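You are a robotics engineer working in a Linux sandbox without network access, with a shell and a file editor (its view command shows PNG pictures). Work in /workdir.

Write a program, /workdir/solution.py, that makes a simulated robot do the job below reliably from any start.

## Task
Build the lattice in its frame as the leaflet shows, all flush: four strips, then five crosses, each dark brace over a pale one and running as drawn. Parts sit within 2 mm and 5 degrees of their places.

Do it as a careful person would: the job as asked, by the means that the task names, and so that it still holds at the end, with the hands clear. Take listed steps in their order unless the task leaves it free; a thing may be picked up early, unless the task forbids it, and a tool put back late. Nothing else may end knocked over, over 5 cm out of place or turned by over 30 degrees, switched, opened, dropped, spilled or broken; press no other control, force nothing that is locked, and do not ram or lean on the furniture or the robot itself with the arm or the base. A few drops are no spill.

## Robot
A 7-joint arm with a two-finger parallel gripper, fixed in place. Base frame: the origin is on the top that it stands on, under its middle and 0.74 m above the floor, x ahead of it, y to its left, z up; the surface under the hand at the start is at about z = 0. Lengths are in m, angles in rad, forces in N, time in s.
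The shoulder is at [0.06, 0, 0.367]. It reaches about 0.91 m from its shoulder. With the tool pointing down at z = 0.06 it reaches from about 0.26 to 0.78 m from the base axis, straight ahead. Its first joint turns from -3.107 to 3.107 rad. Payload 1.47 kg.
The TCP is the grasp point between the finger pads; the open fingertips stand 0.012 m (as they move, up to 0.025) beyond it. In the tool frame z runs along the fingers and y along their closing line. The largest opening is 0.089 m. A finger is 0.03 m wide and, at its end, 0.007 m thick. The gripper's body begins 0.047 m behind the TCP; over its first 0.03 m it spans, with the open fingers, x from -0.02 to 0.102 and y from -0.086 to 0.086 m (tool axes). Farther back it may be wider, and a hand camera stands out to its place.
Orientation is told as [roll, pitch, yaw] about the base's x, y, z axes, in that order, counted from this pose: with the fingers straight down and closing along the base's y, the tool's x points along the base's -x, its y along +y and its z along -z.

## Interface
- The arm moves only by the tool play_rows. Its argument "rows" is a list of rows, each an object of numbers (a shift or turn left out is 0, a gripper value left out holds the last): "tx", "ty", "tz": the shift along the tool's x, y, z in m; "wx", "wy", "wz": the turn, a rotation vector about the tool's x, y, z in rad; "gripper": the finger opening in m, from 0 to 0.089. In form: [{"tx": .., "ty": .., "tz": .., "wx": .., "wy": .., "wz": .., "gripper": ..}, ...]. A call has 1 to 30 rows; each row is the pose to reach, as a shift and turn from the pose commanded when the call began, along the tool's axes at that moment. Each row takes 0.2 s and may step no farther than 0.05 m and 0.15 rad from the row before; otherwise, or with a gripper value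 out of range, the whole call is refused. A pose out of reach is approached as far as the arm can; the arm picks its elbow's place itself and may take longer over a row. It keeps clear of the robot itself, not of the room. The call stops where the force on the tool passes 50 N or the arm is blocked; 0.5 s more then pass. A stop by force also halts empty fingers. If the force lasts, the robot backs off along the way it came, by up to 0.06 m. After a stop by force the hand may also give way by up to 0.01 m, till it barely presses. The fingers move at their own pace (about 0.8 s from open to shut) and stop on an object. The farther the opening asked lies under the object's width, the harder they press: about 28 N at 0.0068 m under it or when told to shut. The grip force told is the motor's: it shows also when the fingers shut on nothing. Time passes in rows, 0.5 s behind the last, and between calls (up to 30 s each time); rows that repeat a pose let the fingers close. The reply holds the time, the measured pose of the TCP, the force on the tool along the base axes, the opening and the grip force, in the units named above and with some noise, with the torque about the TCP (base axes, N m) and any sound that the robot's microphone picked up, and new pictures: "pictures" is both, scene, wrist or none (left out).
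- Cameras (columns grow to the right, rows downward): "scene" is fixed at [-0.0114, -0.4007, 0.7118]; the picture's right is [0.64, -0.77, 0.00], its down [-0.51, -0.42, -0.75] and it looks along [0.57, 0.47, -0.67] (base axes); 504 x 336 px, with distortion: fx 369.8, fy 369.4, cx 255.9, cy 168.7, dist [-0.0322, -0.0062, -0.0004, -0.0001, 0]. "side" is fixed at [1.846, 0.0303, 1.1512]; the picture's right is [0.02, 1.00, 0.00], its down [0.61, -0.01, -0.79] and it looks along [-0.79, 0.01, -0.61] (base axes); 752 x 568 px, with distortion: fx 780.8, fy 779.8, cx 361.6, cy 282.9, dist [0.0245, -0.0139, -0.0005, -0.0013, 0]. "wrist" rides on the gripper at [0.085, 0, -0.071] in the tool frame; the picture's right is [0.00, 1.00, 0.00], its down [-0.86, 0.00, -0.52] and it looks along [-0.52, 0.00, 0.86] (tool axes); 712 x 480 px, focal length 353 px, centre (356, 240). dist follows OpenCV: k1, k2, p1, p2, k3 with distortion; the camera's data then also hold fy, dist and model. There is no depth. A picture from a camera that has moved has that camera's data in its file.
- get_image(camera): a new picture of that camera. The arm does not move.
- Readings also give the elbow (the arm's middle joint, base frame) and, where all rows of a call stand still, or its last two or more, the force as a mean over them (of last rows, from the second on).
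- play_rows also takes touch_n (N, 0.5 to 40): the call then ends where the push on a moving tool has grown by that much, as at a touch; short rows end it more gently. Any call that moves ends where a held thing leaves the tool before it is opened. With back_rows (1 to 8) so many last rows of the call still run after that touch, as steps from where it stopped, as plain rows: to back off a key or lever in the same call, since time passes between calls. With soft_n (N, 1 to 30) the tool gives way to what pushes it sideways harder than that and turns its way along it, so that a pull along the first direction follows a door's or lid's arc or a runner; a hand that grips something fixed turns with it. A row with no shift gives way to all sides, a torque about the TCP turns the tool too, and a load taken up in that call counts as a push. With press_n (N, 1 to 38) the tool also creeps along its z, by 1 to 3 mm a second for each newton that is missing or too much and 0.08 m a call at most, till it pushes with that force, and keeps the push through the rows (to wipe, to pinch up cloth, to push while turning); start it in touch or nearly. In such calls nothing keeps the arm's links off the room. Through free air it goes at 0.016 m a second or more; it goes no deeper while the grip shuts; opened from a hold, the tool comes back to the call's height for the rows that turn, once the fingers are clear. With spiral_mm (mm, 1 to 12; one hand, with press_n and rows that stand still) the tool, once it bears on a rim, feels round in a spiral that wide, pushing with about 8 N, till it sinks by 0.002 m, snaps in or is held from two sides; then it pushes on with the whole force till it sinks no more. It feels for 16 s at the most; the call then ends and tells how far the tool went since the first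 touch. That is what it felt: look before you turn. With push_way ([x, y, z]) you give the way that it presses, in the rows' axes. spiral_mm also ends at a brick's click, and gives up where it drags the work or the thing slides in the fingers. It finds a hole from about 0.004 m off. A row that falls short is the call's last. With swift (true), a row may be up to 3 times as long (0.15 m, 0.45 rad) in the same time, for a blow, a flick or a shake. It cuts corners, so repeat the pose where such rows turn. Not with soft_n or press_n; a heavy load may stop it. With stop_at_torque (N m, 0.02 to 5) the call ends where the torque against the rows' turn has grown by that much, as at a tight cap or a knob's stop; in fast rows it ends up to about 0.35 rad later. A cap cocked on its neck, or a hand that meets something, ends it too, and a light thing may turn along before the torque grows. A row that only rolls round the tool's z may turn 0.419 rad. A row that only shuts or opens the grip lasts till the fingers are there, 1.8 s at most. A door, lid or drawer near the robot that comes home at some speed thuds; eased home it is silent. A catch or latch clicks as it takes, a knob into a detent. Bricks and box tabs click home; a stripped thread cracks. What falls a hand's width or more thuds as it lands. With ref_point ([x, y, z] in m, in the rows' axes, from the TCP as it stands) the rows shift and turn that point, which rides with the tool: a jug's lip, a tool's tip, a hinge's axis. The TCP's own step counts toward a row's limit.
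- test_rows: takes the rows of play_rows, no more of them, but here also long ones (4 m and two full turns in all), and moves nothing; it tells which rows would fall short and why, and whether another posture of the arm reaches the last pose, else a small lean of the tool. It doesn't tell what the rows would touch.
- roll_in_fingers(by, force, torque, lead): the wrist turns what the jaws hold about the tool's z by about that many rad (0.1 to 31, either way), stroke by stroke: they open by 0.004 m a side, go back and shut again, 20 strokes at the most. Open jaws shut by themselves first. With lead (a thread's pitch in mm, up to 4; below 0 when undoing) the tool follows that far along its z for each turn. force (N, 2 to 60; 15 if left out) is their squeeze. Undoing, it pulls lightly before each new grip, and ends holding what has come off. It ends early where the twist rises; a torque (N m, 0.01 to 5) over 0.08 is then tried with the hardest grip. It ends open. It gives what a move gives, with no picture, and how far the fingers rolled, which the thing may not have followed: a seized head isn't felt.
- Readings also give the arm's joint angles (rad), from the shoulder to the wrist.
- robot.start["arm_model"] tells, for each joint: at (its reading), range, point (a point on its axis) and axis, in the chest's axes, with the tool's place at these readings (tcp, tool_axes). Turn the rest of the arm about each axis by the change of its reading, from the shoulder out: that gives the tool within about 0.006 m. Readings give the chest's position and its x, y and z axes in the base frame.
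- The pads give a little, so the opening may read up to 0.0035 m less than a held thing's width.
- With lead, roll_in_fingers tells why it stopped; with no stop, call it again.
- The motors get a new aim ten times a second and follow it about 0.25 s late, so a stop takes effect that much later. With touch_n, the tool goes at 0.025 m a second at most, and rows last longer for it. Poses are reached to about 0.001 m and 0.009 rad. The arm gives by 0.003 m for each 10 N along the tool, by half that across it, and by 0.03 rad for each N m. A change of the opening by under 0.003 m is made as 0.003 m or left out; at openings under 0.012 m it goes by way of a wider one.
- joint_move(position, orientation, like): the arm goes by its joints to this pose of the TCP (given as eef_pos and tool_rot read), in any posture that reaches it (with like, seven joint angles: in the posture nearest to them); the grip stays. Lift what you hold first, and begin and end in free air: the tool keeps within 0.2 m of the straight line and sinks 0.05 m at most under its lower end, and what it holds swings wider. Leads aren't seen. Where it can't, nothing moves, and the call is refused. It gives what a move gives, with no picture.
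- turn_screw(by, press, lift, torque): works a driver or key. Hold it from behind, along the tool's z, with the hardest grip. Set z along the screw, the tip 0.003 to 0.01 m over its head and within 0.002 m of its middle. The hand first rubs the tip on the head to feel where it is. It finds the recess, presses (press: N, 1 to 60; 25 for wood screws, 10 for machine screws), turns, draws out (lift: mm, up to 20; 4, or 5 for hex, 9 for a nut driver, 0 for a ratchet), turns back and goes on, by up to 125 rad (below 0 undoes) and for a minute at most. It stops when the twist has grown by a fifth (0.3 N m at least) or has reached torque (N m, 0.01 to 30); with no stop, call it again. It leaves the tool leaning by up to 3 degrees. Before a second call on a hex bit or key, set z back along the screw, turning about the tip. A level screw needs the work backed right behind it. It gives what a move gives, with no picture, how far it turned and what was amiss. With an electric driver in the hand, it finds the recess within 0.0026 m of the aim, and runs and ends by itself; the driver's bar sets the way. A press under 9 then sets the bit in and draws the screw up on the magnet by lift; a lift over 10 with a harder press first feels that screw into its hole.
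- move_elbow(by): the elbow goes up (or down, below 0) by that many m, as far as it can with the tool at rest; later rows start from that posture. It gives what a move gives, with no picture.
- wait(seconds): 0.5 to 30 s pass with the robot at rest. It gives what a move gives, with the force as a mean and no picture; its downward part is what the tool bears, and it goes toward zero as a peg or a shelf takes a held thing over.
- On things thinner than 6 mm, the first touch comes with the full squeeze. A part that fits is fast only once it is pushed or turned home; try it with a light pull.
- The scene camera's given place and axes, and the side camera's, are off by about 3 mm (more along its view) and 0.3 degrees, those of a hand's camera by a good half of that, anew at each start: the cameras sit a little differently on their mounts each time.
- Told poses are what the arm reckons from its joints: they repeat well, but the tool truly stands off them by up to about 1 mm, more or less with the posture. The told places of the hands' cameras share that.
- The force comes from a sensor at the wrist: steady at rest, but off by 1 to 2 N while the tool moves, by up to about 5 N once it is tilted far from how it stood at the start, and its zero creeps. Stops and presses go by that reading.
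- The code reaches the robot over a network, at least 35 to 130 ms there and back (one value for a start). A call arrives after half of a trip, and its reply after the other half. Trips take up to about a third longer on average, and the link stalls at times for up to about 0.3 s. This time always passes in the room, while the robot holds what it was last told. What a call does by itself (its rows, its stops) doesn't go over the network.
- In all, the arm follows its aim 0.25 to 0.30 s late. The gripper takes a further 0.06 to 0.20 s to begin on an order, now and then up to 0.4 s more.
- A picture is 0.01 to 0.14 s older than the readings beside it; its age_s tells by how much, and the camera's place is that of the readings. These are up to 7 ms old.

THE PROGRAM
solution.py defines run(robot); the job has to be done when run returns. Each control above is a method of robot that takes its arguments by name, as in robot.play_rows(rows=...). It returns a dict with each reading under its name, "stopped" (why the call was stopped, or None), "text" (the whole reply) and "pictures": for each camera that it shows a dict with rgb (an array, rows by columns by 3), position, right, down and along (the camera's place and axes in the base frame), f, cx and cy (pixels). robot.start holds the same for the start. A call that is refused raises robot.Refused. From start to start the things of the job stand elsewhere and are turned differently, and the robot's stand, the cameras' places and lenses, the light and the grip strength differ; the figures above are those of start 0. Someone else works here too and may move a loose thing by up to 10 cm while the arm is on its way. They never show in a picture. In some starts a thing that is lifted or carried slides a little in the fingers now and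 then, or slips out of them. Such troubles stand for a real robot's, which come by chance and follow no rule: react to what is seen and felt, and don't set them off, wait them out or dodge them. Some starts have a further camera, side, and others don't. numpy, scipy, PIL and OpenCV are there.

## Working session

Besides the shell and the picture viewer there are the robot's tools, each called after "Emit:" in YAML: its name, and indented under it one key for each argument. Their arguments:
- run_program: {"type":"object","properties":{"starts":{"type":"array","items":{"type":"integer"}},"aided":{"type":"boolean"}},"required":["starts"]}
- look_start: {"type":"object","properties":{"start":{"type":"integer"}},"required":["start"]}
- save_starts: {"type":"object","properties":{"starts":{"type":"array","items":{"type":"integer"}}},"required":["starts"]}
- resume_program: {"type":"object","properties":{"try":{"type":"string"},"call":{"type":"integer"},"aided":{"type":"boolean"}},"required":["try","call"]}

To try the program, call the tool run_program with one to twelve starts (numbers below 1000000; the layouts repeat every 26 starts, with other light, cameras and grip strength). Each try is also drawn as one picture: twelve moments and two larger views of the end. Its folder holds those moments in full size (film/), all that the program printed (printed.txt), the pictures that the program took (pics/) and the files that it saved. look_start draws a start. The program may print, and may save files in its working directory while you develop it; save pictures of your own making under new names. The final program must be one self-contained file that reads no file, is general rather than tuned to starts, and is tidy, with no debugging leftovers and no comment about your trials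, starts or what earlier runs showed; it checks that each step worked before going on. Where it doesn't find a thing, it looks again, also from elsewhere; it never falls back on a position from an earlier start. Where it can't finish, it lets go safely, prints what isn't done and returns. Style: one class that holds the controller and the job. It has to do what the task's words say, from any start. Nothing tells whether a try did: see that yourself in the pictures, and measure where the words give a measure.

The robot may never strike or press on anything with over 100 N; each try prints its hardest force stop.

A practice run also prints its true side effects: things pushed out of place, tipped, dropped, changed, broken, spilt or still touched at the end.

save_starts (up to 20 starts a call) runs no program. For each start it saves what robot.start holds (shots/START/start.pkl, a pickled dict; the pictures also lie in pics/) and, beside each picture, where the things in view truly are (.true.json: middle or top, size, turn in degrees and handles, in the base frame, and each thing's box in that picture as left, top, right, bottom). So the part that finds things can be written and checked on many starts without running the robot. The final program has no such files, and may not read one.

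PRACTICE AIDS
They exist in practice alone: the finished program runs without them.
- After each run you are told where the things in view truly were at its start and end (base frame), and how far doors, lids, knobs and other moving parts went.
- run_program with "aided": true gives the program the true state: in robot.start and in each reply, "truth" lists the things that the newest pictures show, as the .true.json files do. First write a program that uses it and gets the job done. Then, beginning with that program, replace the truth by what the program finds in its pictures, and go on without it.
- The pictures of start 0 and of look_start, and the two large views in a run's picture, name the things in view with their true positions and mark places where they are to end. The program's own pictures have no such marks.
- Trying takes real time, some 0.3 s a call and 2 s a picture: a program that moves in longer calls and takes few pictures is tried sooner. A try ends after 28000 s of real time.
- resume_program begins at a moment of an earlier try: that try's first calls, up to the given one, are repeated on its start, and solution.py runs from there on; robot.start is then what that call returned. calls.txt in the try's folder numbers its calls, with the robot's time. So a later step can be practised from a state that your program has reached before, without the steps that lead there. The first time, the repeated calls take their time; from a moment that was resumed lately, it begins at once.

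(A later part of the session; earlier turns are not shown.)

```bash
cd /workdir; cat src/c_vision.py src/d_survey.py
```

```text
    # ------------------------------------------------------------------ pictures

    def make_view(self, picture, opening=None):
        """A picture with its camera. One from the wrist gets a mask that leaves out the fingers."""
        camera = np.eye(4)
        camera[:3, :3] = Rotation.from_matrix(np.array([picture[k] for k in ('right', 'down', 'along')]).T).as_matrix()
        camera[:3, 3] = picture['position']
        view = dict(rgb=np.array(picture['rgb'], np.float32), told=camera, on_hand=opening is not None,
                    focal=np.array([picture['f'], picture.get('fy', picture['f'])]),
                    centre=np.array([picture['cx'], picture['cy']]), dist=picture.get('dist'),
                    tool=self.tool, gain=self.gain, features={})
        view['free'] = np.pad(np.ones(np.array(view['rgb'].shape[:2]) - 4, np.uint8), 2)
        if view['on_hand']:
            view['rgb'] *= self.gain
            tip = self.tip_at(opening)
            for side in (-1, 1):
                for piece in FINGER_SHAPE:
                    corners = [(x, side * (opening / 2 + y * MM), tip + z * MM) for y, z in piece for x in (-0.017, 0.017)]
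                    self.blank(view, view['free'], carry(self.tool, corners))
        return view

    def blank(self, view, mask, corners):
        """Clears a mask where the picture shows the convex body with these corners."""
        cv2.fillConvexPoly(mask, cv2.convexHull(np.round(self.project(view, corners)).astype(np.int32)), 0)

    def camera(self, view):
        return view['told'] @ self.mount if view['on_hand'] else view['told']

    def project(self, view, points):
        camera = self.camera(view)
        local = (points - camera[:3, 3]) @ camera[:3, :3]
        flat = np.clip(local[..., :2] / np.maximum(local[..., 2:], 1e-3), -2.5, 2.5)
        if view['dist'] is not None:
            radius2 = np.minimum((flat ** 2).sum(-1, keepdims=True), 1.5)
            flat = flat * (1 + view['dist'][0] * radius2 + view['dist'][1] * radius2 ** 2)
        return view['centre'] + view['focal'] * flat

    @staticmethod
    def pixels(image, where, method=cv2.INTER_LINEAR):
        where = np.asarray(where, np.float32)
        if where.ndim == 2:
            return cv2.remap(image, where[None], None, method)[0]
        return cv2.remap(image, where, None, method)

    def sample(self, view, points, image=None):
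        """What a picture shows at these points, and which of them it shows at all."""
        where = self.project(view, points)
        seen = self.pixels(view['free'], where, cv2.INTER_NEAREST) > 0
        return self.pixels(view['rgb'] if image is None else image, where), seen

    @staticmethod
    def feature(view, name):
        """For each pixel, how much it looks like one of the materials, from 0 to 1."""
        if name not in view['features']:
            red, green, blue = cv2.split(cv2.GaussianBlur(view['rgb'], (0, 0), 0.7) + 4)
            warm, cool = np.log(red / green), np.log(blue / green)
            view['features'][name] = {
                'warm': lambda: ramp(warm, -0.3, 0.4),
                'green': lambda: ramp(warm, -0.1, -0.18),
                'orange': lambda: ramp(warm, 0.1, 0.3),
                'wood': lambda: np.maximum(ramp(abs(warm - 0.02), 0.12, 0.07) * ramp(cool, -0.05, -0.11) * ramp(green, 45, 70),
                                           ramp(abs(warm - 0.02), 0.16, 0.11) * ramp(green, 203, 218)),
                'pale': lambda: LatticeJob.feature(view, 'wood') * ramp(green, 100, 210),
                'dark': lambda: ramp(green, 135, 110) * ramp(warm, 0.04, 0.12) * ramp(warm - cool, 0.85, 0.7),
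                'paper': lambda: ramp(red, 140, 190) * ramp(abs(warm), 0.14, 0.08) * ramp(cool, -0.16, -0.1),
            }[name]().astype(np.float32)
        return view['features'][name]

    def search(self, views, marks, centre, span, yaws, step, plane=np.eye(4)):
        """The best place of a pattern round a centre, with its score.

        Marks are (material, points, weight); the points' z is their height over the plane.
        """
        pad = int(max(np.hypot(*points[:, :2].T).max() for _, points, _ in marks) / step) + 2
        size = 2 * int(span / step) + 1
        axis = (np.arange(size + 2 * pad) - size // 2 - pad) * step
        maps, spots, weights, layers = {}, [], [], []
        for name, points, weight in marks:
            for point in points:
                key = name, round(point[2], 4)
                if key not in maps:
                    layer = carry(plane, grid(centre[0] + axis, centre[1] + axis, key[1])).reshape(len(axis), -1, 3)
                    values, seen = map(np.array, zip(*[self.sample(v, layer, self.feature(v, name)) for v in views]))
                    maps[key] = ((values * seen).sum(0) / np.maximum(seen.sum(0), 1)).astype(np.float32)
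                spots.append(point)
                weights.append(weight / len(points))
                layers.append(maps[key])
        best = (-np.inf, None)
        for yaw in yaws:
            total = np.zeros((size, size), np.float32)
            cells = np.round(carry(pose(yaw=yaw), spots)[:, :2] / step).astype(int) + pad
            for (i, j), weight, layer in zip(cells, weights, layers):
                cv2.scaleAdd(layer[i:i + size, j:j + size], weight, total, total)
            i, j = np.unravel_index(total.argmax(), total.shape)
            if total[i, j] > best[0]:
                best = (float(total[i, j]), pose(centre[0] + axis[pad + i], centre[1] + axis[pad + j], 0, yaw))
        return best

    def search_finely(self, views, marks, centre, span, yaws, step):
        _, rough = self.search(views, marks, centre, span, yaws, step)
        near = yaw_of(rough) + np.linspace(-1.5, 1.5, 13) * (yaws[1] - yaws[0])
        return self.search(views, marks, rough[:2, 3], 2.5 * step, near, step / 3)

    # ------------------------------------------------------------------ fitting edges

    @staticmethod
    def frame_edges():
        """The frame's upper edges, but for the slots and the stretches beside the cleats."""
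        inner = [(FRAME_INNER, y) for y in (FRAME_INNER, 35 * MM, 27 * MM, -27 * MM, -35 * MM, -FRAME_INNER)]
        outer = [(FRAME_OUTER, y) for y in (-FRAME_OUTER, -45 * MM, 45 * MM, FRAME_OUTER)]
        ends = inner + outer
        side = np.vstack([outline(ends[k:k + 2], 4 * MM) for k in range(0, len(ends), 2)])
        return np.vstack([turned(side, pose(yaw=k * np.pi / 2)) for k in range(4)])

    @staticmethod
    def part_edges(kind):
        end, side, notch = HALF_LENGTH[kind], THICKNESS / 2, NOTCH_HALF
        shoulder = end - 2.5 * MM
        if kind == 'long':
            inner, outer = STRIP_OFFSET - notch, STRIP_OFFSET + notch
            chains = [[(0, -side), (inner, -side), (inner, side), (0, side)],
                      [(outer, -side), (end, -side), (end, side), (outer, side), (outer, -side)]]
        elif kind == 'short':
            chains = [[(0, -side), (end, -side), (end, side), (0, side)]]
        else:
            root = 4.2 * MM if kind == 'pale' else 0
            chains = [[(root, -side), (shoulder, -side), (end, -0.5 * MM)], [(end, 0.5 * MM), (shoulder, side), (root, side)]]
            if root:
                chains.append([(root, side), (root, -side)])
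        half = np.vstack([outline(chain, 3 * MM) for chain in chains])
        return np.vstack([half, turned(half, pose(yaw=np.pi))])

    def trace(self, view, edges, body, window, dark, with_foot):
        """Looks across the model's edges for the true ones.

        Returns the model points that were found, their pixels, their normals in the picture and
        whether each could have been seen.
        """
        placed = turned(edges, body)
        at = self.project(view, placed[:, :3])
        along = self.project(view, placed[:, :3] + 1e-4 * np.cross(body[:3, 2], placed[:, 3:])) - at
        normal = np.c_[along[:, 1], -along[:, 0]] / np.maximum(np.linalg.norm(along, axis=1), 1e-9)[:, None]
        normal *= np.sign(((self.project(view, placed[:, :3] + 1e-4 * placed[:, 3:]) - at) * normal).sum(1))[:, None]
        foot = self.project(view, placed[:, :3] - HEIGHT * body[:3, 2])
        wall = ((foot - at) * normal).sum(1)
        bare, walled = wall < 0.4, wall > 4
        groups = [(edges[:, :3], at, bare, INTO_SHADE if dark else INTO_LIGHT), (edges[:, :3], at, walled, INTO_LIGHT)]
        if with_foot:
            groups.append((edges[:, :3] - [0, 0, HEIGHT], foot, walled & (abs(edges[:, 0]) > abs(edges[:, 0]).max() - 3 * MM), INTO_SHADE))
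        steps = np.arange(-window - 2, window + 2.01, 0.25)
        found, expected = [], 0
        for points, start, use, keys in groups:
            use = use & (self.pixels(view['free'], start, cv2.INTER_NEAREST) > 0)
            if not use.any():
                continue
            expected += use.sum()
            points, start, across = points[use], start[use], normal[use]
            line = start[:, None] + across[:, None] * steps[:, None]
            beside = np.c_[-across[:, 1], across[:, 0]][:, None] * 0.8
            profile = sum(self.pixels(view['rgb'], line + k * beside, cv2.INTER_CUBIC) for k in (-1, 0, 1)) / 3
            slope = np.linalg.norm(np.maximum(-4 * gaussian_filter1d(profile, 2.5, axis=1, order=1) @ keys.T, 0), axis=2)
            peak = slope[:, 8:-8].argmax(1) + 8
            rows = np.arange(len(peak))
            before, top, after = (slope[rows, peak + k] for k in (-1, 0, 1))
            shift = steps[peak] + 0.125 * (before - after) / np.minimum(before - 2 * top + after, -1e-6)
            hit = start + across * shift[:, None]
            good = (top > 4) & (top >= before) & (top >= after)
            for k in (-2, 2):
                good &= self.pixels(view['free'], hit + k * across * (k < 0 or not with_foot), cv2.INTER_NEAREST) > 0
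            found.append(np.c_[points, hit, across][good])
        found = np.vstack(found) if found else np.zeros((0, 7))
        return found[:, :3], found[:, 3:5], found[:, 5:], expected

    def fit(self, views, edges, guess, spread, windows, dark=False, with_foot=False, calibrate=False):
        """Fits a body's pose to its edges, and with calibrate also the wrist camera's seat.

        Spread is how far the guess may be off in each of six ways. Returns the pose and the share
        of the edges that fit it.
        """
        spread = np.r_[spread, 0.4, [2.5 * MM] * 3 * calibrate, [5e-3] * 3 * calibrate]
        state, traces = np.zeros(len(spread)), []

        def misfit(state):
            value = state * spread
            body = guess @ twist(value)
            if calibrate:
                self.mount = twist(value[7:])
            gaps = [((self.project(view, carry(body, points)) - hit) * normal).sum(1) + value[6]
                    for view, (points, hit, normal, _) in zip(views, traces)]
            return np.concatenate(gaps)

        def robust(state, scale):
            gaps = misfit(state) / scale
            return np.r_[np.sign(gaps) * np.sqrt(np.log1p(gaps ** 2)), state]

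        for window in windows:
            traces = [self.trace(view, edges, guess @ twist(state * spread), window, dark, with_foot) for view in views]
            state = least_squares(robust, state, args=(max(0.4, window / 5),), diff_step=None, max_nfev=25).x
        share = (abs(misfit(state)) < 0.8).sum() / max(sum(t[3] for t in traces), 12)
        self.dbg = (views, traces, misfit(state), state * spread)  #D
        return guess @ twist(state * spread), share

    # ------------------------------------------------------------------ finding the things

    def find_frame(self, views, centre, span):
        marks = [('warm', square(99 * MM, 12, FRAME_TOP), 1), ('warm', square(60 * MM, 6, FRAME_TOP), -0.6),
                 ('warm', square(120 * MM, 8, FRAME_TOP), -0.4)]
        score, frame = self.search_finely(views, marks, centre, span, np.arange(0, 90, 3) * DEG, 4 * MM)
        return frame @ pose(z=FRAME_TOP) if score > 0.5 else None

    def calibrate(self, views):
        """Fits the frame and the camera's seat together, and balances the colours on the board."""
        self.frame, share = self.fit(views, self.frame_edges(), self.frame, [3 * MM, 3 * MM, 0, 0, 0, 0.02],
                                     (10, 7, 4, 2, 2), calibrate=True)
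        board = carry(self.frame, square(45 * MM, 7, BOARD_TOP - FRAME_TOP))
        gains = []
        for view in views:
            colours, seen = self.sample(view, board)
            if seen.sum() > 5:
                balance = (BOARD_COLOUR / np.median(colours[seen], axis=0)).astype(np.float32)
                view.update(rgb=view['rgb'] * balance, gain=view['gain'] * balance, features={})
                gains.append(view['gain'])
        self.gain = np.median(gains, axis=0)
        print('calibration', round(share, 2), offset(np.eye(4), self.mount) * 1e3, self.gain)  #D
        return share > 0.7

    def sides(self):
        return [self.frame @ pose(yaw=k * np.pi / 2) for k in range(4)]

    def brightness(self, views, points):
        colours, seen = map(np.concatenate, zip(*[self.sample(view, points) for view in views]))
        return colours[seen, 0].mean() if seen.any() else np.nan

    def align_frame(self, views):
        """Turns the frame's x toward the deep slots, which take the long strips, and rightward on the leaflet."""
        backs = grid([-97.5 * MM, 97.5 * MM], [-STRIP_OFFSET, STRIP_OFFSET], 0)
        turns = self.sides()
        shade = [self.brightness(views, carry(turn, backs)) for turn in turns]
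        print('slots', np.round(shade))  #D
        self.frame = max(turns[int(shade[1] < shade[0])::2], key=lambda turn: turn[:3, 0] @ self.leaflet[:3, 0])

    @staticmethod
    def plan_marks():
        ring, cells = 99 * MM * PLAN_SCALE, CELL_PITCH * PLAN_SCALE
        inside = np.array([(cells, 0, 0), (-cells, 0, 0), (0, cells, 0), (0, -cells, 0)])
        return [('orange', square(ring, 5), 1), ('orange', inside, -0.5), ('green', inside, 0.3),
                ('orange', square(1.5 * ring, 7), -0.5)]

    def find_leaflet(self, views):
        """The leaflet's pose in the middle of its lower edge, with y pointing away from the reader."""
        sheet = pose(roll=np.pi / 2 - SHEET_LEAN)
        marks = [(name, carry(sheet, points + [*PLAN_CENTRE, 0]), weight) for name, points, weight in self.plan_marks()]
        heights = PLAN_CENTRE[1] + 99 * MM * PLAN_SCALE * np.array([-1.5, -0.5, 0.5, 1.5])
        margin = np.vstack([grid(np.linspace(-0.195, 0.195, 14), heights[0], 0), grid([-0.203, 0.195], heights, 0)])
        beside = grid([-0.225, 0.225], heights, 0)
        marks += [('paper', carry(sheet, margin), 0.6), ('paper', carry(sheet, beside), -0.3)]
        score, leaflet = self.search_finely(views, marks, self.frame[:2, 3], 0.42, np.arange(0, 360, 3) * DEG, 4.5 * MM)
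        print('leaflet', round(score, 2), (leaflet @ pose(y=0.0965))[:2, 3], yaw_of(leaflet) / DEG)  #D
        return leaflet if score > 0.9 else None

    def read_plan(self, views):
        """The five crosses of the drawing from above: each cell's middle and the way its dark brace runs."""
        sheet = self.leaflet @ pose(roll=np.pi / 2 - SHEET_LEAN)
        cells = grid([-CELL_PITCH, 0, CELL_PITCH], [-CELL_PITCH, 0, CELL_PITCH], 0)
        arm = grid(np.r_[-26:-7:3, 8:27:3] * MM, 0, 0)
        contrasts = []
        for view in views:
            if not self.sample(view, carry(sheet, square(0.04, 7) + [*PLAN_CENTRE, 0]))[1].all():
                continue
            marks = [('warm', square(half * MM * PLAN_SCALE, 10), weight)
                     for half, weight in ((94, 0.5), (104, 0.5), (84, -0.5), (114, -0.5))]
            score, drawing = self.search([view], marks, PLAN_CENTRE, 10 * MM, np.arange(-3, 4) * DEG, 0.5 * MM, sheet)
            shade = np.array([[min(self.sample(view, carry(sheet @ drawing, PLAN_SCALE * carry(
                pose(*cell, yaw=way) @ pose(y=aside), arm)))[0].mean() for aside in np.arange(-4, 5, 2) * MM)
                for way in (np.pi / 4, -np.pi / 4)] for cell in cells])
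            print('plan', round(score, 2), np.round(shade[:, 1] - shade[:, 0]))  #D
            if score > 0.2:
                contrasts.append(shade[:, 1] - shade[:, 0])
        if not contrasts:
            return None
        contrast = np.mean(contrasts, axis=0)
        order = np.argsort(-abs(contrast))
        if abs(contrast[order[4]]) < max(15, 2 * abs(contrast[order[5]])):
            return None
        return [(cells[k], np.sign(contrast[k]) * np.pi / 4) for k in sorted(order[:5])]

    def find_rack(self, views, name, centre, span, yaws):
        half = np.array(RACK_HALF[name])
        places = [place for place in RACK_PLACES[name] if place not in self.taken]
        rows = np.unique([y for _, _, y in RACK_PLACES[name]])
        lands = grid(np.linspace(-0.9, 0.9, 7) * half[0], np.r_[rows[0] - 0.013, rows[1:] - RACK_PITCH / 2, rows[-1] + 0.013], RACK_TOP)
        marks = [('green', lands, 1), ('green', square(half + 10 * MM, 9, RACK_TOP), -1)]
        if name == 'strips':
            marks.append(('dark', grid(np.linspace(-0.9, 0.9, 9) * half[0], rows, RACKED_TOP), -1.5))
        for kind, x, y in places:
            material = 'dark' if kind == 'dark' else 'pale'
            top = grid(x + np.linspace(-1, 1, 8) * (HALF_LENGTH[kind] - 3 * MM), y, RACKED_TOP)
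            ends = grid(x + np.array([-1, 1]) * (HALF_LENGTH[kind] + 4 * MM), y, RACKED_TOP)
            around = np.vstack([top[1::2] + [0, 9 * MM, 0], top[::2] - [0, 9 * MM, 0], ends, ends])
            marks += [(material, top, 1 / len(places)), (material, around, -1 / len(places))]
        score, rack = self.search_finely(views, marks, centre, span, yaws, 3 * MM)
        print('rack', name, round(score, 2), rack[:2, 3], round(yaw_of(rack) / DEG - 90, 1))  #D
        return rack if score > (0.9 if places else 0.6) else None

    def find_racks(self, views):
        for name in RACK_PLACES:
            if name not in self.racks:
                rack = self.find_rack(views, name, self.frame[:2, 3], 0.42, np.arange(0, 360, 3) * DEG)
                if rack is not None:
                    self.racks[name] = self.notched_side(views, rack) if name == 'strips' else rack

    def notched_side(self, views, rack):
        """The strip rack's pose, turned so that the strips with their notches up are the long ones."""
        def notch_depth(turn):
            spots = [grid([-x, x], [0.5 * RACK_PITCH, 1.5 * RACK_PITCH], RACKED_TOP) for x in (STRIP_OFFSET, 0.05)]
            return self.brightness(views, carry(turn, spots[1])) - self.brightness(views, carry(turn, spots[0]))
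        print('notches', notch_depth(rack), notch_depth(rack @ pose(yaw=np.pi)))  #D
        return max([rack, rack @ pose(yaw=np.pi)], key=notch_depth)

    def overview(self, spread=0.0):
        """Four pictures of the bench from high above the frame, or from that far round it."""
        x, y = self.frame[:2, 3]
        turns = np.arctan2(y, x - SHOULDER[0]) + np.array([-135, -45, 45, 135]) * DEG
        views = []
        for turn in turns[::-1] if self.wrist_turn(self.aim)[1] < 0 else turns:
            tools = [pose(x, y, HIGH, turn) @ pose(-share * spread) @ HAND_DOWN for share in (1, 0.5, 0)]
            self.travel(max(tools, key=lambda tool: min(self.margin(tool), 0.01)), WIDE_OPEN)
            views.append(self.look())
        return views

    def search_frame(self):
        """Finds the frame in the first pictures or, failing that, by looking about."""
        views = [self.make_view(picture, self.opening if name == 'wrist' else None)
                 for name, picture in self.robot.start['pictures'].items() if name != 'side']
        self.rise(0.38)
        for bearing in np.array([0, 0, 50, -50, 100, -100]) * DEG:
            frame = self.find_frame(views, (0.3, 0), 0.7)
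            if frame is not None:
                return frame
            self.jump(pose(z=0.45, yaw=bearing) @ pose(0.5, yaw=np.pi / 2 * (-1) ** len(views)) @ HAND_DOWN)
            views = [self.look()]
        raise LookupError('the frame was not found')

    def survey(self):
        """Finds the frame, the leaflet and the racks, reads the plan and measures the fingers."""
        self.frame = self.search_frame()
        x, y = self.frame[:2, 3]
        bearing = np.arctan2(y, x - SHOULDER[0])
        self.jump(pose(x, y, 0.38, bearing - 135 * DEG) @ HAND_DOWN)
        views = []
        for spread in (0, 0.1, -0.08):
            views += self.overview(spread)
            frame = self.find_frame(views, (x, y), 0.06)
            if frame is not None:
                self.frame = frame
                self.calibrate(views)
                self.leaflet = self.find_leaflet(views)
                self.find_racks(views)
                if self.leaflet is not None and len(self.racks) == len(RACK_PLACES):
                    break
        else:
            raise LookupError('the frame, the leaflet and the racks were not all found')
        self.first_views = views[:]
        for height, turn, aside in ((0.2, 90, 0.07), (0.2, 0, -0.07), (0.2, -90, 0.07), (0.13, -45, -0.05), (0.13, 45, 0.05)):
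            tool = pose(*self.frame[:2, 3], height, bearing + turn * DEG) @ HAND_DOWN
            self.travel(max((tool @ pose(y=aside), tool @ pose(y=-aside), tool), key=lambda t: min(self.margin(t), 0.01)))
            views.append(self.look())
        self.calibrate(views)
        self.align_frame(views)
        self.mark_strays(self.first_views)
        self.plan = self.study_leaflet()
        self.say('frame', self.frame[:2, 3] * 1e3, yaw_of(self.frame) / DEG, 'plan', [int(a / DEG) for c, a in self.plan])  #D
        tool = self.fingers_down(np.eye(4))
        self.tip += self.press(max((self.either_way(side @ pose(y=RIM_MIDDLE), tool) for side in self.sides()),
                                   key=lambda spot: self.ease(spot @ tool)))

    def study_leaflet(self):
        for height, turn in ((0.2, 0), (0.25, 0.5), (0.25, -0.5), (0.3, 0)):
            drawing = carry(self.leaflet @ pose(roll=np.pi / 2 - SHEET_LEAN), [*PLAN_CENTRE, 0])
            plan = self.read_plan([self.look_at(drawing, height, yaw_of(self.leaflet) - np.pi / 2 + turn)])
            if plan is not None:
                return plan
            leaflet = self.find_leaflet(self.overview())
            self.leaflet = self.leaflet if leaflet is None else leaflet
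        raise LookupError('the leaflet could not be read')
```

```bash
cd /workdir; cat src/e_job.py src/g_run.py
```

```text
    # ------------------------------------------------------------------ taking a part

    def choose_grip(self, kind, part, goal):
        """The most upright grip that has room and that the arm can bring to the goal: by the faces, else by
        the ends. Returns which of the two, the tool's pose in the part's axes and the part's pose, or None."""
        grips = []
        for lean in np.array([0, -3, 3, -6, 6, -9, -12, 9, 12]) * DEG:
            depth = min(8 * MM if kind == 'dark' else 10 * MM, 12.5 * MM - FINGER_HALF * abs(np.sin(lean)))
            shift = {'long': 15 * MM, 'short': 10 * MM}.get(kind, 0)
            grips.append((False, self.fingers_down(pose(x=shift, z=-depth, pitch=lean))))
        for lean in np.arange(0, 40, 3) * -DEG if kind not in STRIPS else ():
            depth = 11 * MM - 9 * MM * abs(np.sin(lean))
            longer = self.tip - self.tip_at(2 * HALF_LENGTH[kind])
            grips.append((True, self.fingers_down(pose(z=-depth, yaw=np.pi / 2, pitch=lean) @ pose(x=6 * MM, z=-longer))))
        for by_ends, grip in grips:
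            start, end = self.either_way(part, grip), self.either_way(goal, grip)
            fingers = carry(start @ grip, self.finger_points(WIDE_OPEN if by_ends else PINCH_OPEN))
            if min(self.ease(start @ grip), self.ease(end @ grip)) > 0.5 and self.headroom(fingers).min() > 0:
                return by_ends, grip, start
        return None

    def find_part(self, view, kind, near):
        """The exact pose of a part that stands near this one, or None."""
        material, half, z = 'dark' if kind == 'dark' else 'pale', HALF_LENGTH[kind], near[2, 3]
        top = grid(np.linspace(-1, 1, 14) * (half - 3 * MM), [-1.5 * MM, 1.5 * MM], z)
        tips = grid([2 * MM - half, half - 2 * MM], 0, z)
        marks = [(material, top, 1), (material, top * [1, 3.2, 1], -0.7),
                 (material, tips, 0.3), (material, tips * [(half + 2 * MM) / (half - 2 * MM), 1, 1], -0.3)]
        score, rough = self.search([view], marks, near[:2, 3], 8 * MM, yaw_of(near) + np.arange(-4, 5) * MM / half, 0.7 * MM)
        part, share = self.fit([view], self.part_edges(kind), rough @ pose(z=z), [1.5 * MM, MM, 0.2 * MM, 0, 0, 0.02],
                               (6, 3, 2, 2), dark=kind == 'dark')
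        self.say('part', kind, 'score %.2f share %.2f' % (score, share), 'fit', offset(near, part)[[0, 1, 2, 5]] * 1e3, 'grow %.2f' % self.dbg[3][6])  #D
        self.dump('part')  #D
        return part if score > 0.25 and share > 0.66 else None

    def grasp(self, kind, part, goal):
        """Takes a standing part and lifts it."""
        choice = self.choose_grip(kind, part, goal)
        if choice is None:
            raise RuntimeError('the fingers cannot get at it')
        by_ends, grip, part = choice
        self.say('GRASP', kind, 'ends' if by_ends else 'faces', 'lean %.0f' % np.degrees(np.arccos(min(1, -grip[2, 2]))), 'q7 %.1f' % self.wrist_turn(part @ grip)[1], 'margin %.3f' % self.margin(part @ grip))  #D
        self.travel(pose(z=0.04) @ part @ grip, WIDE_OPEN if by_ends else PINCH_OPEN + 3 * MM)
        part = self.find_part(self.look(), kind, part)
        if part is None:
            raise RuntimeError('it is not where it should be')
        self.move(pose(z=0.016) @ part @ grip, 0.012, WIDE_OPEN if by_ends else PINCH_OPEN)
        if not self.move(part @ grip, 3 * MM, touch_n=6):
            raise RuntimeError('the fingers did not get down round it')
        self.set_grip(0.066 if by_ends else 0.0)
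        self.say('grip', self.opening, self.reply['grasp_force'], 'err', offset(part @ grip, self.tool) * 1e3)  #D
        if abs(self.opening - (2 * HALF_LENGTH[kind] if by_ends else THICKNESS)) > 3.6 * MM:
            self.release()
            raise RuntimeError('the fingers did not close on it')
        miss = offset(part, self.tool @ np.linalg.inv(grip))
        free = [0, 1, 1, 1, 0, 1] if by_ends else [1, 0, 1, 0, 1, 0]
        self.kind, self.by_ends, self.held = kind, by_ends, np.linalg.inv(grip) @ twist(-miss * free)
        self.lift()

    def lift(self):
        self.move(pose(z=0.012) @ self.aim, 3 * MM)
        self.rise(max(TRAVEL_HEIGHT, self.aim[2, 3] + 0.02))

    def release(self):
        self.held = None
        self.set_grip(min(WIDE_OPEN, max(PINCH_OPEN, self.opening + (0.012 if self.opening > 0.05 else 9 * MM))))
        self.move(pose(z=0.022) @ self.aim, 6 * MM)

    def pick(self, kind, goal):
        """Takes the next part of a kind from its rack, where the row is emptied from one end."""
        name = 'strips' if kind in STRIPS else 'braces'
        spots = {place: self.racks[name] @ pose(*place[1:], RACKED_TOP)
                 for place in RACK_PLACES[name] if place[0] == kind and place not in self.taken}
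        rows = [place[2] for place in RACK_PLACES[name] if place not in self.taken and place[1] == next(iter(spots))[1]]
        place = min((place for place in spots if place[2] in (min(rows), max(rows))),
                    key=lambda p: np.linalg.norm(spots[p][:2, 3] - self.frame[:2, 3]))
        self.taken.add(place)
        self.stray = spots[place][:3, 3]
        self.grasp(kind, spots[place], goal)

    def check_held(self, view):
        """Whether the part still sits in the fingers as it was taken. Refines its pose there."""
        edges, guess, dark = self.part_edges(self.kind), view['tool'] @ self.held, self.kind == 'dark'
        if self.by_ends:
            spread = [0.5 * MM, MM, MM, 0.02, 0.006, 0.03]
        else:
            ahead = carry(self.held, edges[:, :3])[:, 0]
            edges = edges[(ahead > 18 * MM) | (ahead < -55 * MM) | ((abs(edges[:, 3]) > 0.5) & (ahead < -18 * MM))]
            spread = [0.5 * MM, 0.3 * MM, 0.3 * MM, 0, 0.003, 0.004 if self.kind in STRIPS else 0.002]
        part, share = self.fit([view], edges, guess, spread, (6, 3, 2), dark, True)
        self.dump('held')  #D
        self.say('held share %.2f' % share, offset(guess, part) * 1e3, 'grow %.2f' % self.dbg[3][6], 'w', self.opening)  #D
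        if share > 0.5:
            self.held = about(view['tool'], part)
            if not self.by_ends and not dark:
                miss = offset(self.jaw, self.held @ HAND_DOWN)
                self.jaw = self.jaw @ pose(y=0.6 * (miss[1] - miss[0] * miss[5]), yaw=0.6 * miss[5] * (self.kind in STRIPS))
        return share > 0.25

    # ------------------------------------------------------------------ setting a part in

    def aim_at(self, place):
        """Brings the held part over its place and looks at both. Returns the place as it is seen from there."""
        goal = self.either_way(self.frame @ place, np.linalg.inv(self.held))
        self.travel(pose(z=0.075) @ goal @ np.linalg.inv(self.held))
        view = self.look()
        frame, share = self.fit([view], self.frame_edges(), self.frame, [2 * MM, 2 * MM, MM, 2e-3, 2e-3, 0.01], (6, 3, 2))
        self.say('frame share %.2f' % share, offset(self.frame, frame) * 1e3)  #D
        if share > 0.5:
            goal = frame @ about(self.frame, goal)
        if not self.check_held(view):
            raise RuntimeError('it has moved in the fingers')
        return pose(*goal[:3, 3], yaw_of(goal))

    def insert(self, goal):
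        """Sets the held part into its place: one end goes in first and bears on the wall, then the other follows."""
        half, grip, dip = HALF_LENGTH[self.kind], np.linalg.inv(self.held), 3 * MM
        tilt, aside = dip / half, np.eye(4)

        def tool(x, z, pitch):
            """The tool's pose with the part's leading lower corner at x and z from its place at the rim."""
            return goal @ aside @ pose(half + x, 0, z, pitch=pitch) @ pose(-half, 0, HEIGHT) @ grip

        def corners():
            """Where the two lower corners are, from their places at the level of the rim."""
            return carry(about(goal, self.tool @ self.held), grid([half, -half], 0, -HEIGHT)) - grid([half, -half], 0, 0)

        def go(x, z, pitch):
            target = tool(x, z, pitch)
            if not self.follow(self.line(self.aim, target, 1.5 * MM, tilt / 3) + [target] * 3, touch_n=14):
                raise RuntimeError('it is blocked')
            self.say('  ', np.array([x, z]) * 1e3, corners()[0] * 1e3, corners()[1, 1:] * 1e3, 'F', (self.force - rest) @ goal[:3, :3])  #D
            return (self.force - rest) @ goal[:3, :3]

        x = END_PLAY - 2.5 * MM
        self.move(tool(x, 0.022, tilt), 0.012)
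        rest, above = self.force, tool(x, 2.5 * MM, tilt)
        free = self.move(above, 4 * MM, touch_n=4)
        for _ in range(15):
            misses = corners()[:, 1]
            if not free or abs(misses).max() < (0.35 * MM if self.kind in STRIPS else 0.5 * MM):
                break
            aside = aside @ pose(y=-0.4 * misses.mean(), yaw=-0.4 * (misses[0] - misses[1]) / (2 * half))
            above = tool(x, 2.5 * MM, tilt)
            detour = pose(z=2 * MM) @ above @ twist(self.random.uniform(-1, 1, 6) * [2 * MM, 3 * MM, 0, 0, 0, 0.03])
            free = self.play([detour, above, above, above], touch_n=6)
        self.say('   settled', _, misses * 1e3, self.force - rest)  #D
        if not free:
            raise RuntimeError('it hangs too low in the fingers')
        rest = self.force
        if go(x, -dip, tilt)[2] > 2:
            raise RuntimeError('it stands on the rim')
        if not any(go(END_PLAY + beyond * MM, -dip, tilt)[0] < -0.8 for beyond in (-0.5, 0.5, 1.5, 2.5)):
            raise RuntimeError('its end does not meet the wall')
        wall = corners()[0, 0] + dip * tilt
        go(wall + 0.5 * MM, -dip - 0.5 * MM, 0)
        tips = carry(grip, grid([-FINGER_HALF, FINGER_HALF], 0, self.tip_at(self.opening)))
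        last = (1.5 * MM - tips[:, 2].min() if self.by_ends or self.kind == 'dark' else 2 * MM) - HEIGHT
        x = wall - END_PLAY
        for z in np.linspace(-dip - MM, last, int(-last / 0.005) + 1):
            force = go(x, z, 0)
            if abs(force[0]) > 0.8:
                x += force[0] / SIDE_STIFFNESS + 0.4 * MM * np.sign(force[0])
                force = go(x, z, 0)
            if force[2] > 3:
                break
        self.release()

    def press(self, spot, force=20):
        """Presses on a spot with the shut fingers. Returns how far above it they stop."""
        tools = [self.fingers_down(spot @ pose(yaw=yaw)) for yaw in (0, np.pi)]
        tool = max(tools, key=lambda t: (self.ease(t) > 0.5, t[:3, 0] @ self.aim[:3, 0]))
        above = pose(z=0.018) @ tool
        way = offset(self.aim, above)
        if np.linalg.norm(way[:2]) < 0.15 and np.linalg.norm(way[3:]) < 0.8 and self.aim[2, 3] < TRAVEL_HEIGHT:
            self.move(above, 0.02, 0.0)
        else:
            self.travel(above, 0.0)
        rest = self.force  #D
        self.move(pose(z=-force * 0.2 * MM) @ tool, 2 * MM, touch_n=force)
        height = self.tool[2, 3] - tool[2, 3]
        self.say('  touch %.1f' % (height * 1e3), 'F', self.force - rest)  #D
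        self.move(above, 0.01)
        self.trim()
        return height

    def press_home(self, kind, goal):
        """Presses a part down. Returns whether it is flush with the frame."""
        spots = [goal @ pose(x=x) for x in ((-CELL_PITCH, CELL_PITCH) if kind in STRIPS else (0,))]
        return any(max([self.press(spot, force) for spot in spots]) < 0.8 * MM for force in (20, 20, 32))

    # ------------------------------------------------------------------ the job

    def back_off(self):
        """After a failed step: draws the hand straight up, and puts down what it still holds."""
        self.aim = self.tool
        self.rise(self.aim[2, 3] + 0.025, 3 * MM)
        self.rise(TRAVEL_HEIGHT)
        if self.held is not None:
            self.set_down()

    def build(self, kind, place):
        """Gets one part into its place, whatever befalls it on the way. Returns whether it is there."""
        failures, upset, self.stray = 0, False, None
        for _ in range(40):
            try:
                if upset:
                    self.back_off()
                    upset = False
                if self.stray is None:
                    self.pick(kind, self.frame @ place)
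                else:
                    self.recover(kind, self.frame @ place, failures % 3 == 2)
                if self.held is not None:
                    goal = self.aim_at(place)
                    self.insert(goal)
                    if not self.press_home(kind, goal):
                        raise RuntimeError('it is not flush')
                    self.done.append((kind, place))
                    return True
            except RuntimeError as trouble:
                print(f'Trouble with a {NAMES[kind]}: {trouble}.')
                failures, upset = failures + 1, True
        return False

    def steps(self):
        strips = [('long', pose(y=y)) for y in (STRIP_OFFSET, -STRIP_OFFSET)]
        strips += [('short', pose(x=x, yaw=np.pi / 2)) for x in (STRIP_OFFSET, -STRIP_OFFSET)]
        return (strips + [('pale', pose(*cell, yaw=-way)) for cell, way in self.plan]
                + [('dark', pose(*cell, yaw=way)) for cell, way in self.plan])

    def run(self):
        self.survey()
        try:
            for kind, place in self.steps():
                if not self.build(kind, place):
                    break
        except LookupError as trouble:
            self.say('FAIL', trouble)
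        self.look_at(self.frame[:3, 3], 0.2, 0)
        print('Done', len(self.done))


def run(robot):
    import sys, io  #D
    sys.stdout, out = open('log.txt', 'w', buffering=1), sys.stdout  #D
    LatticeJob(robot).run()
    sys.stdout = out; print(''.join(l for l in open('log.txt') if 'FAIL' in l or 'Trouble' in l or 'Done' in l)[-700:])  #D
```

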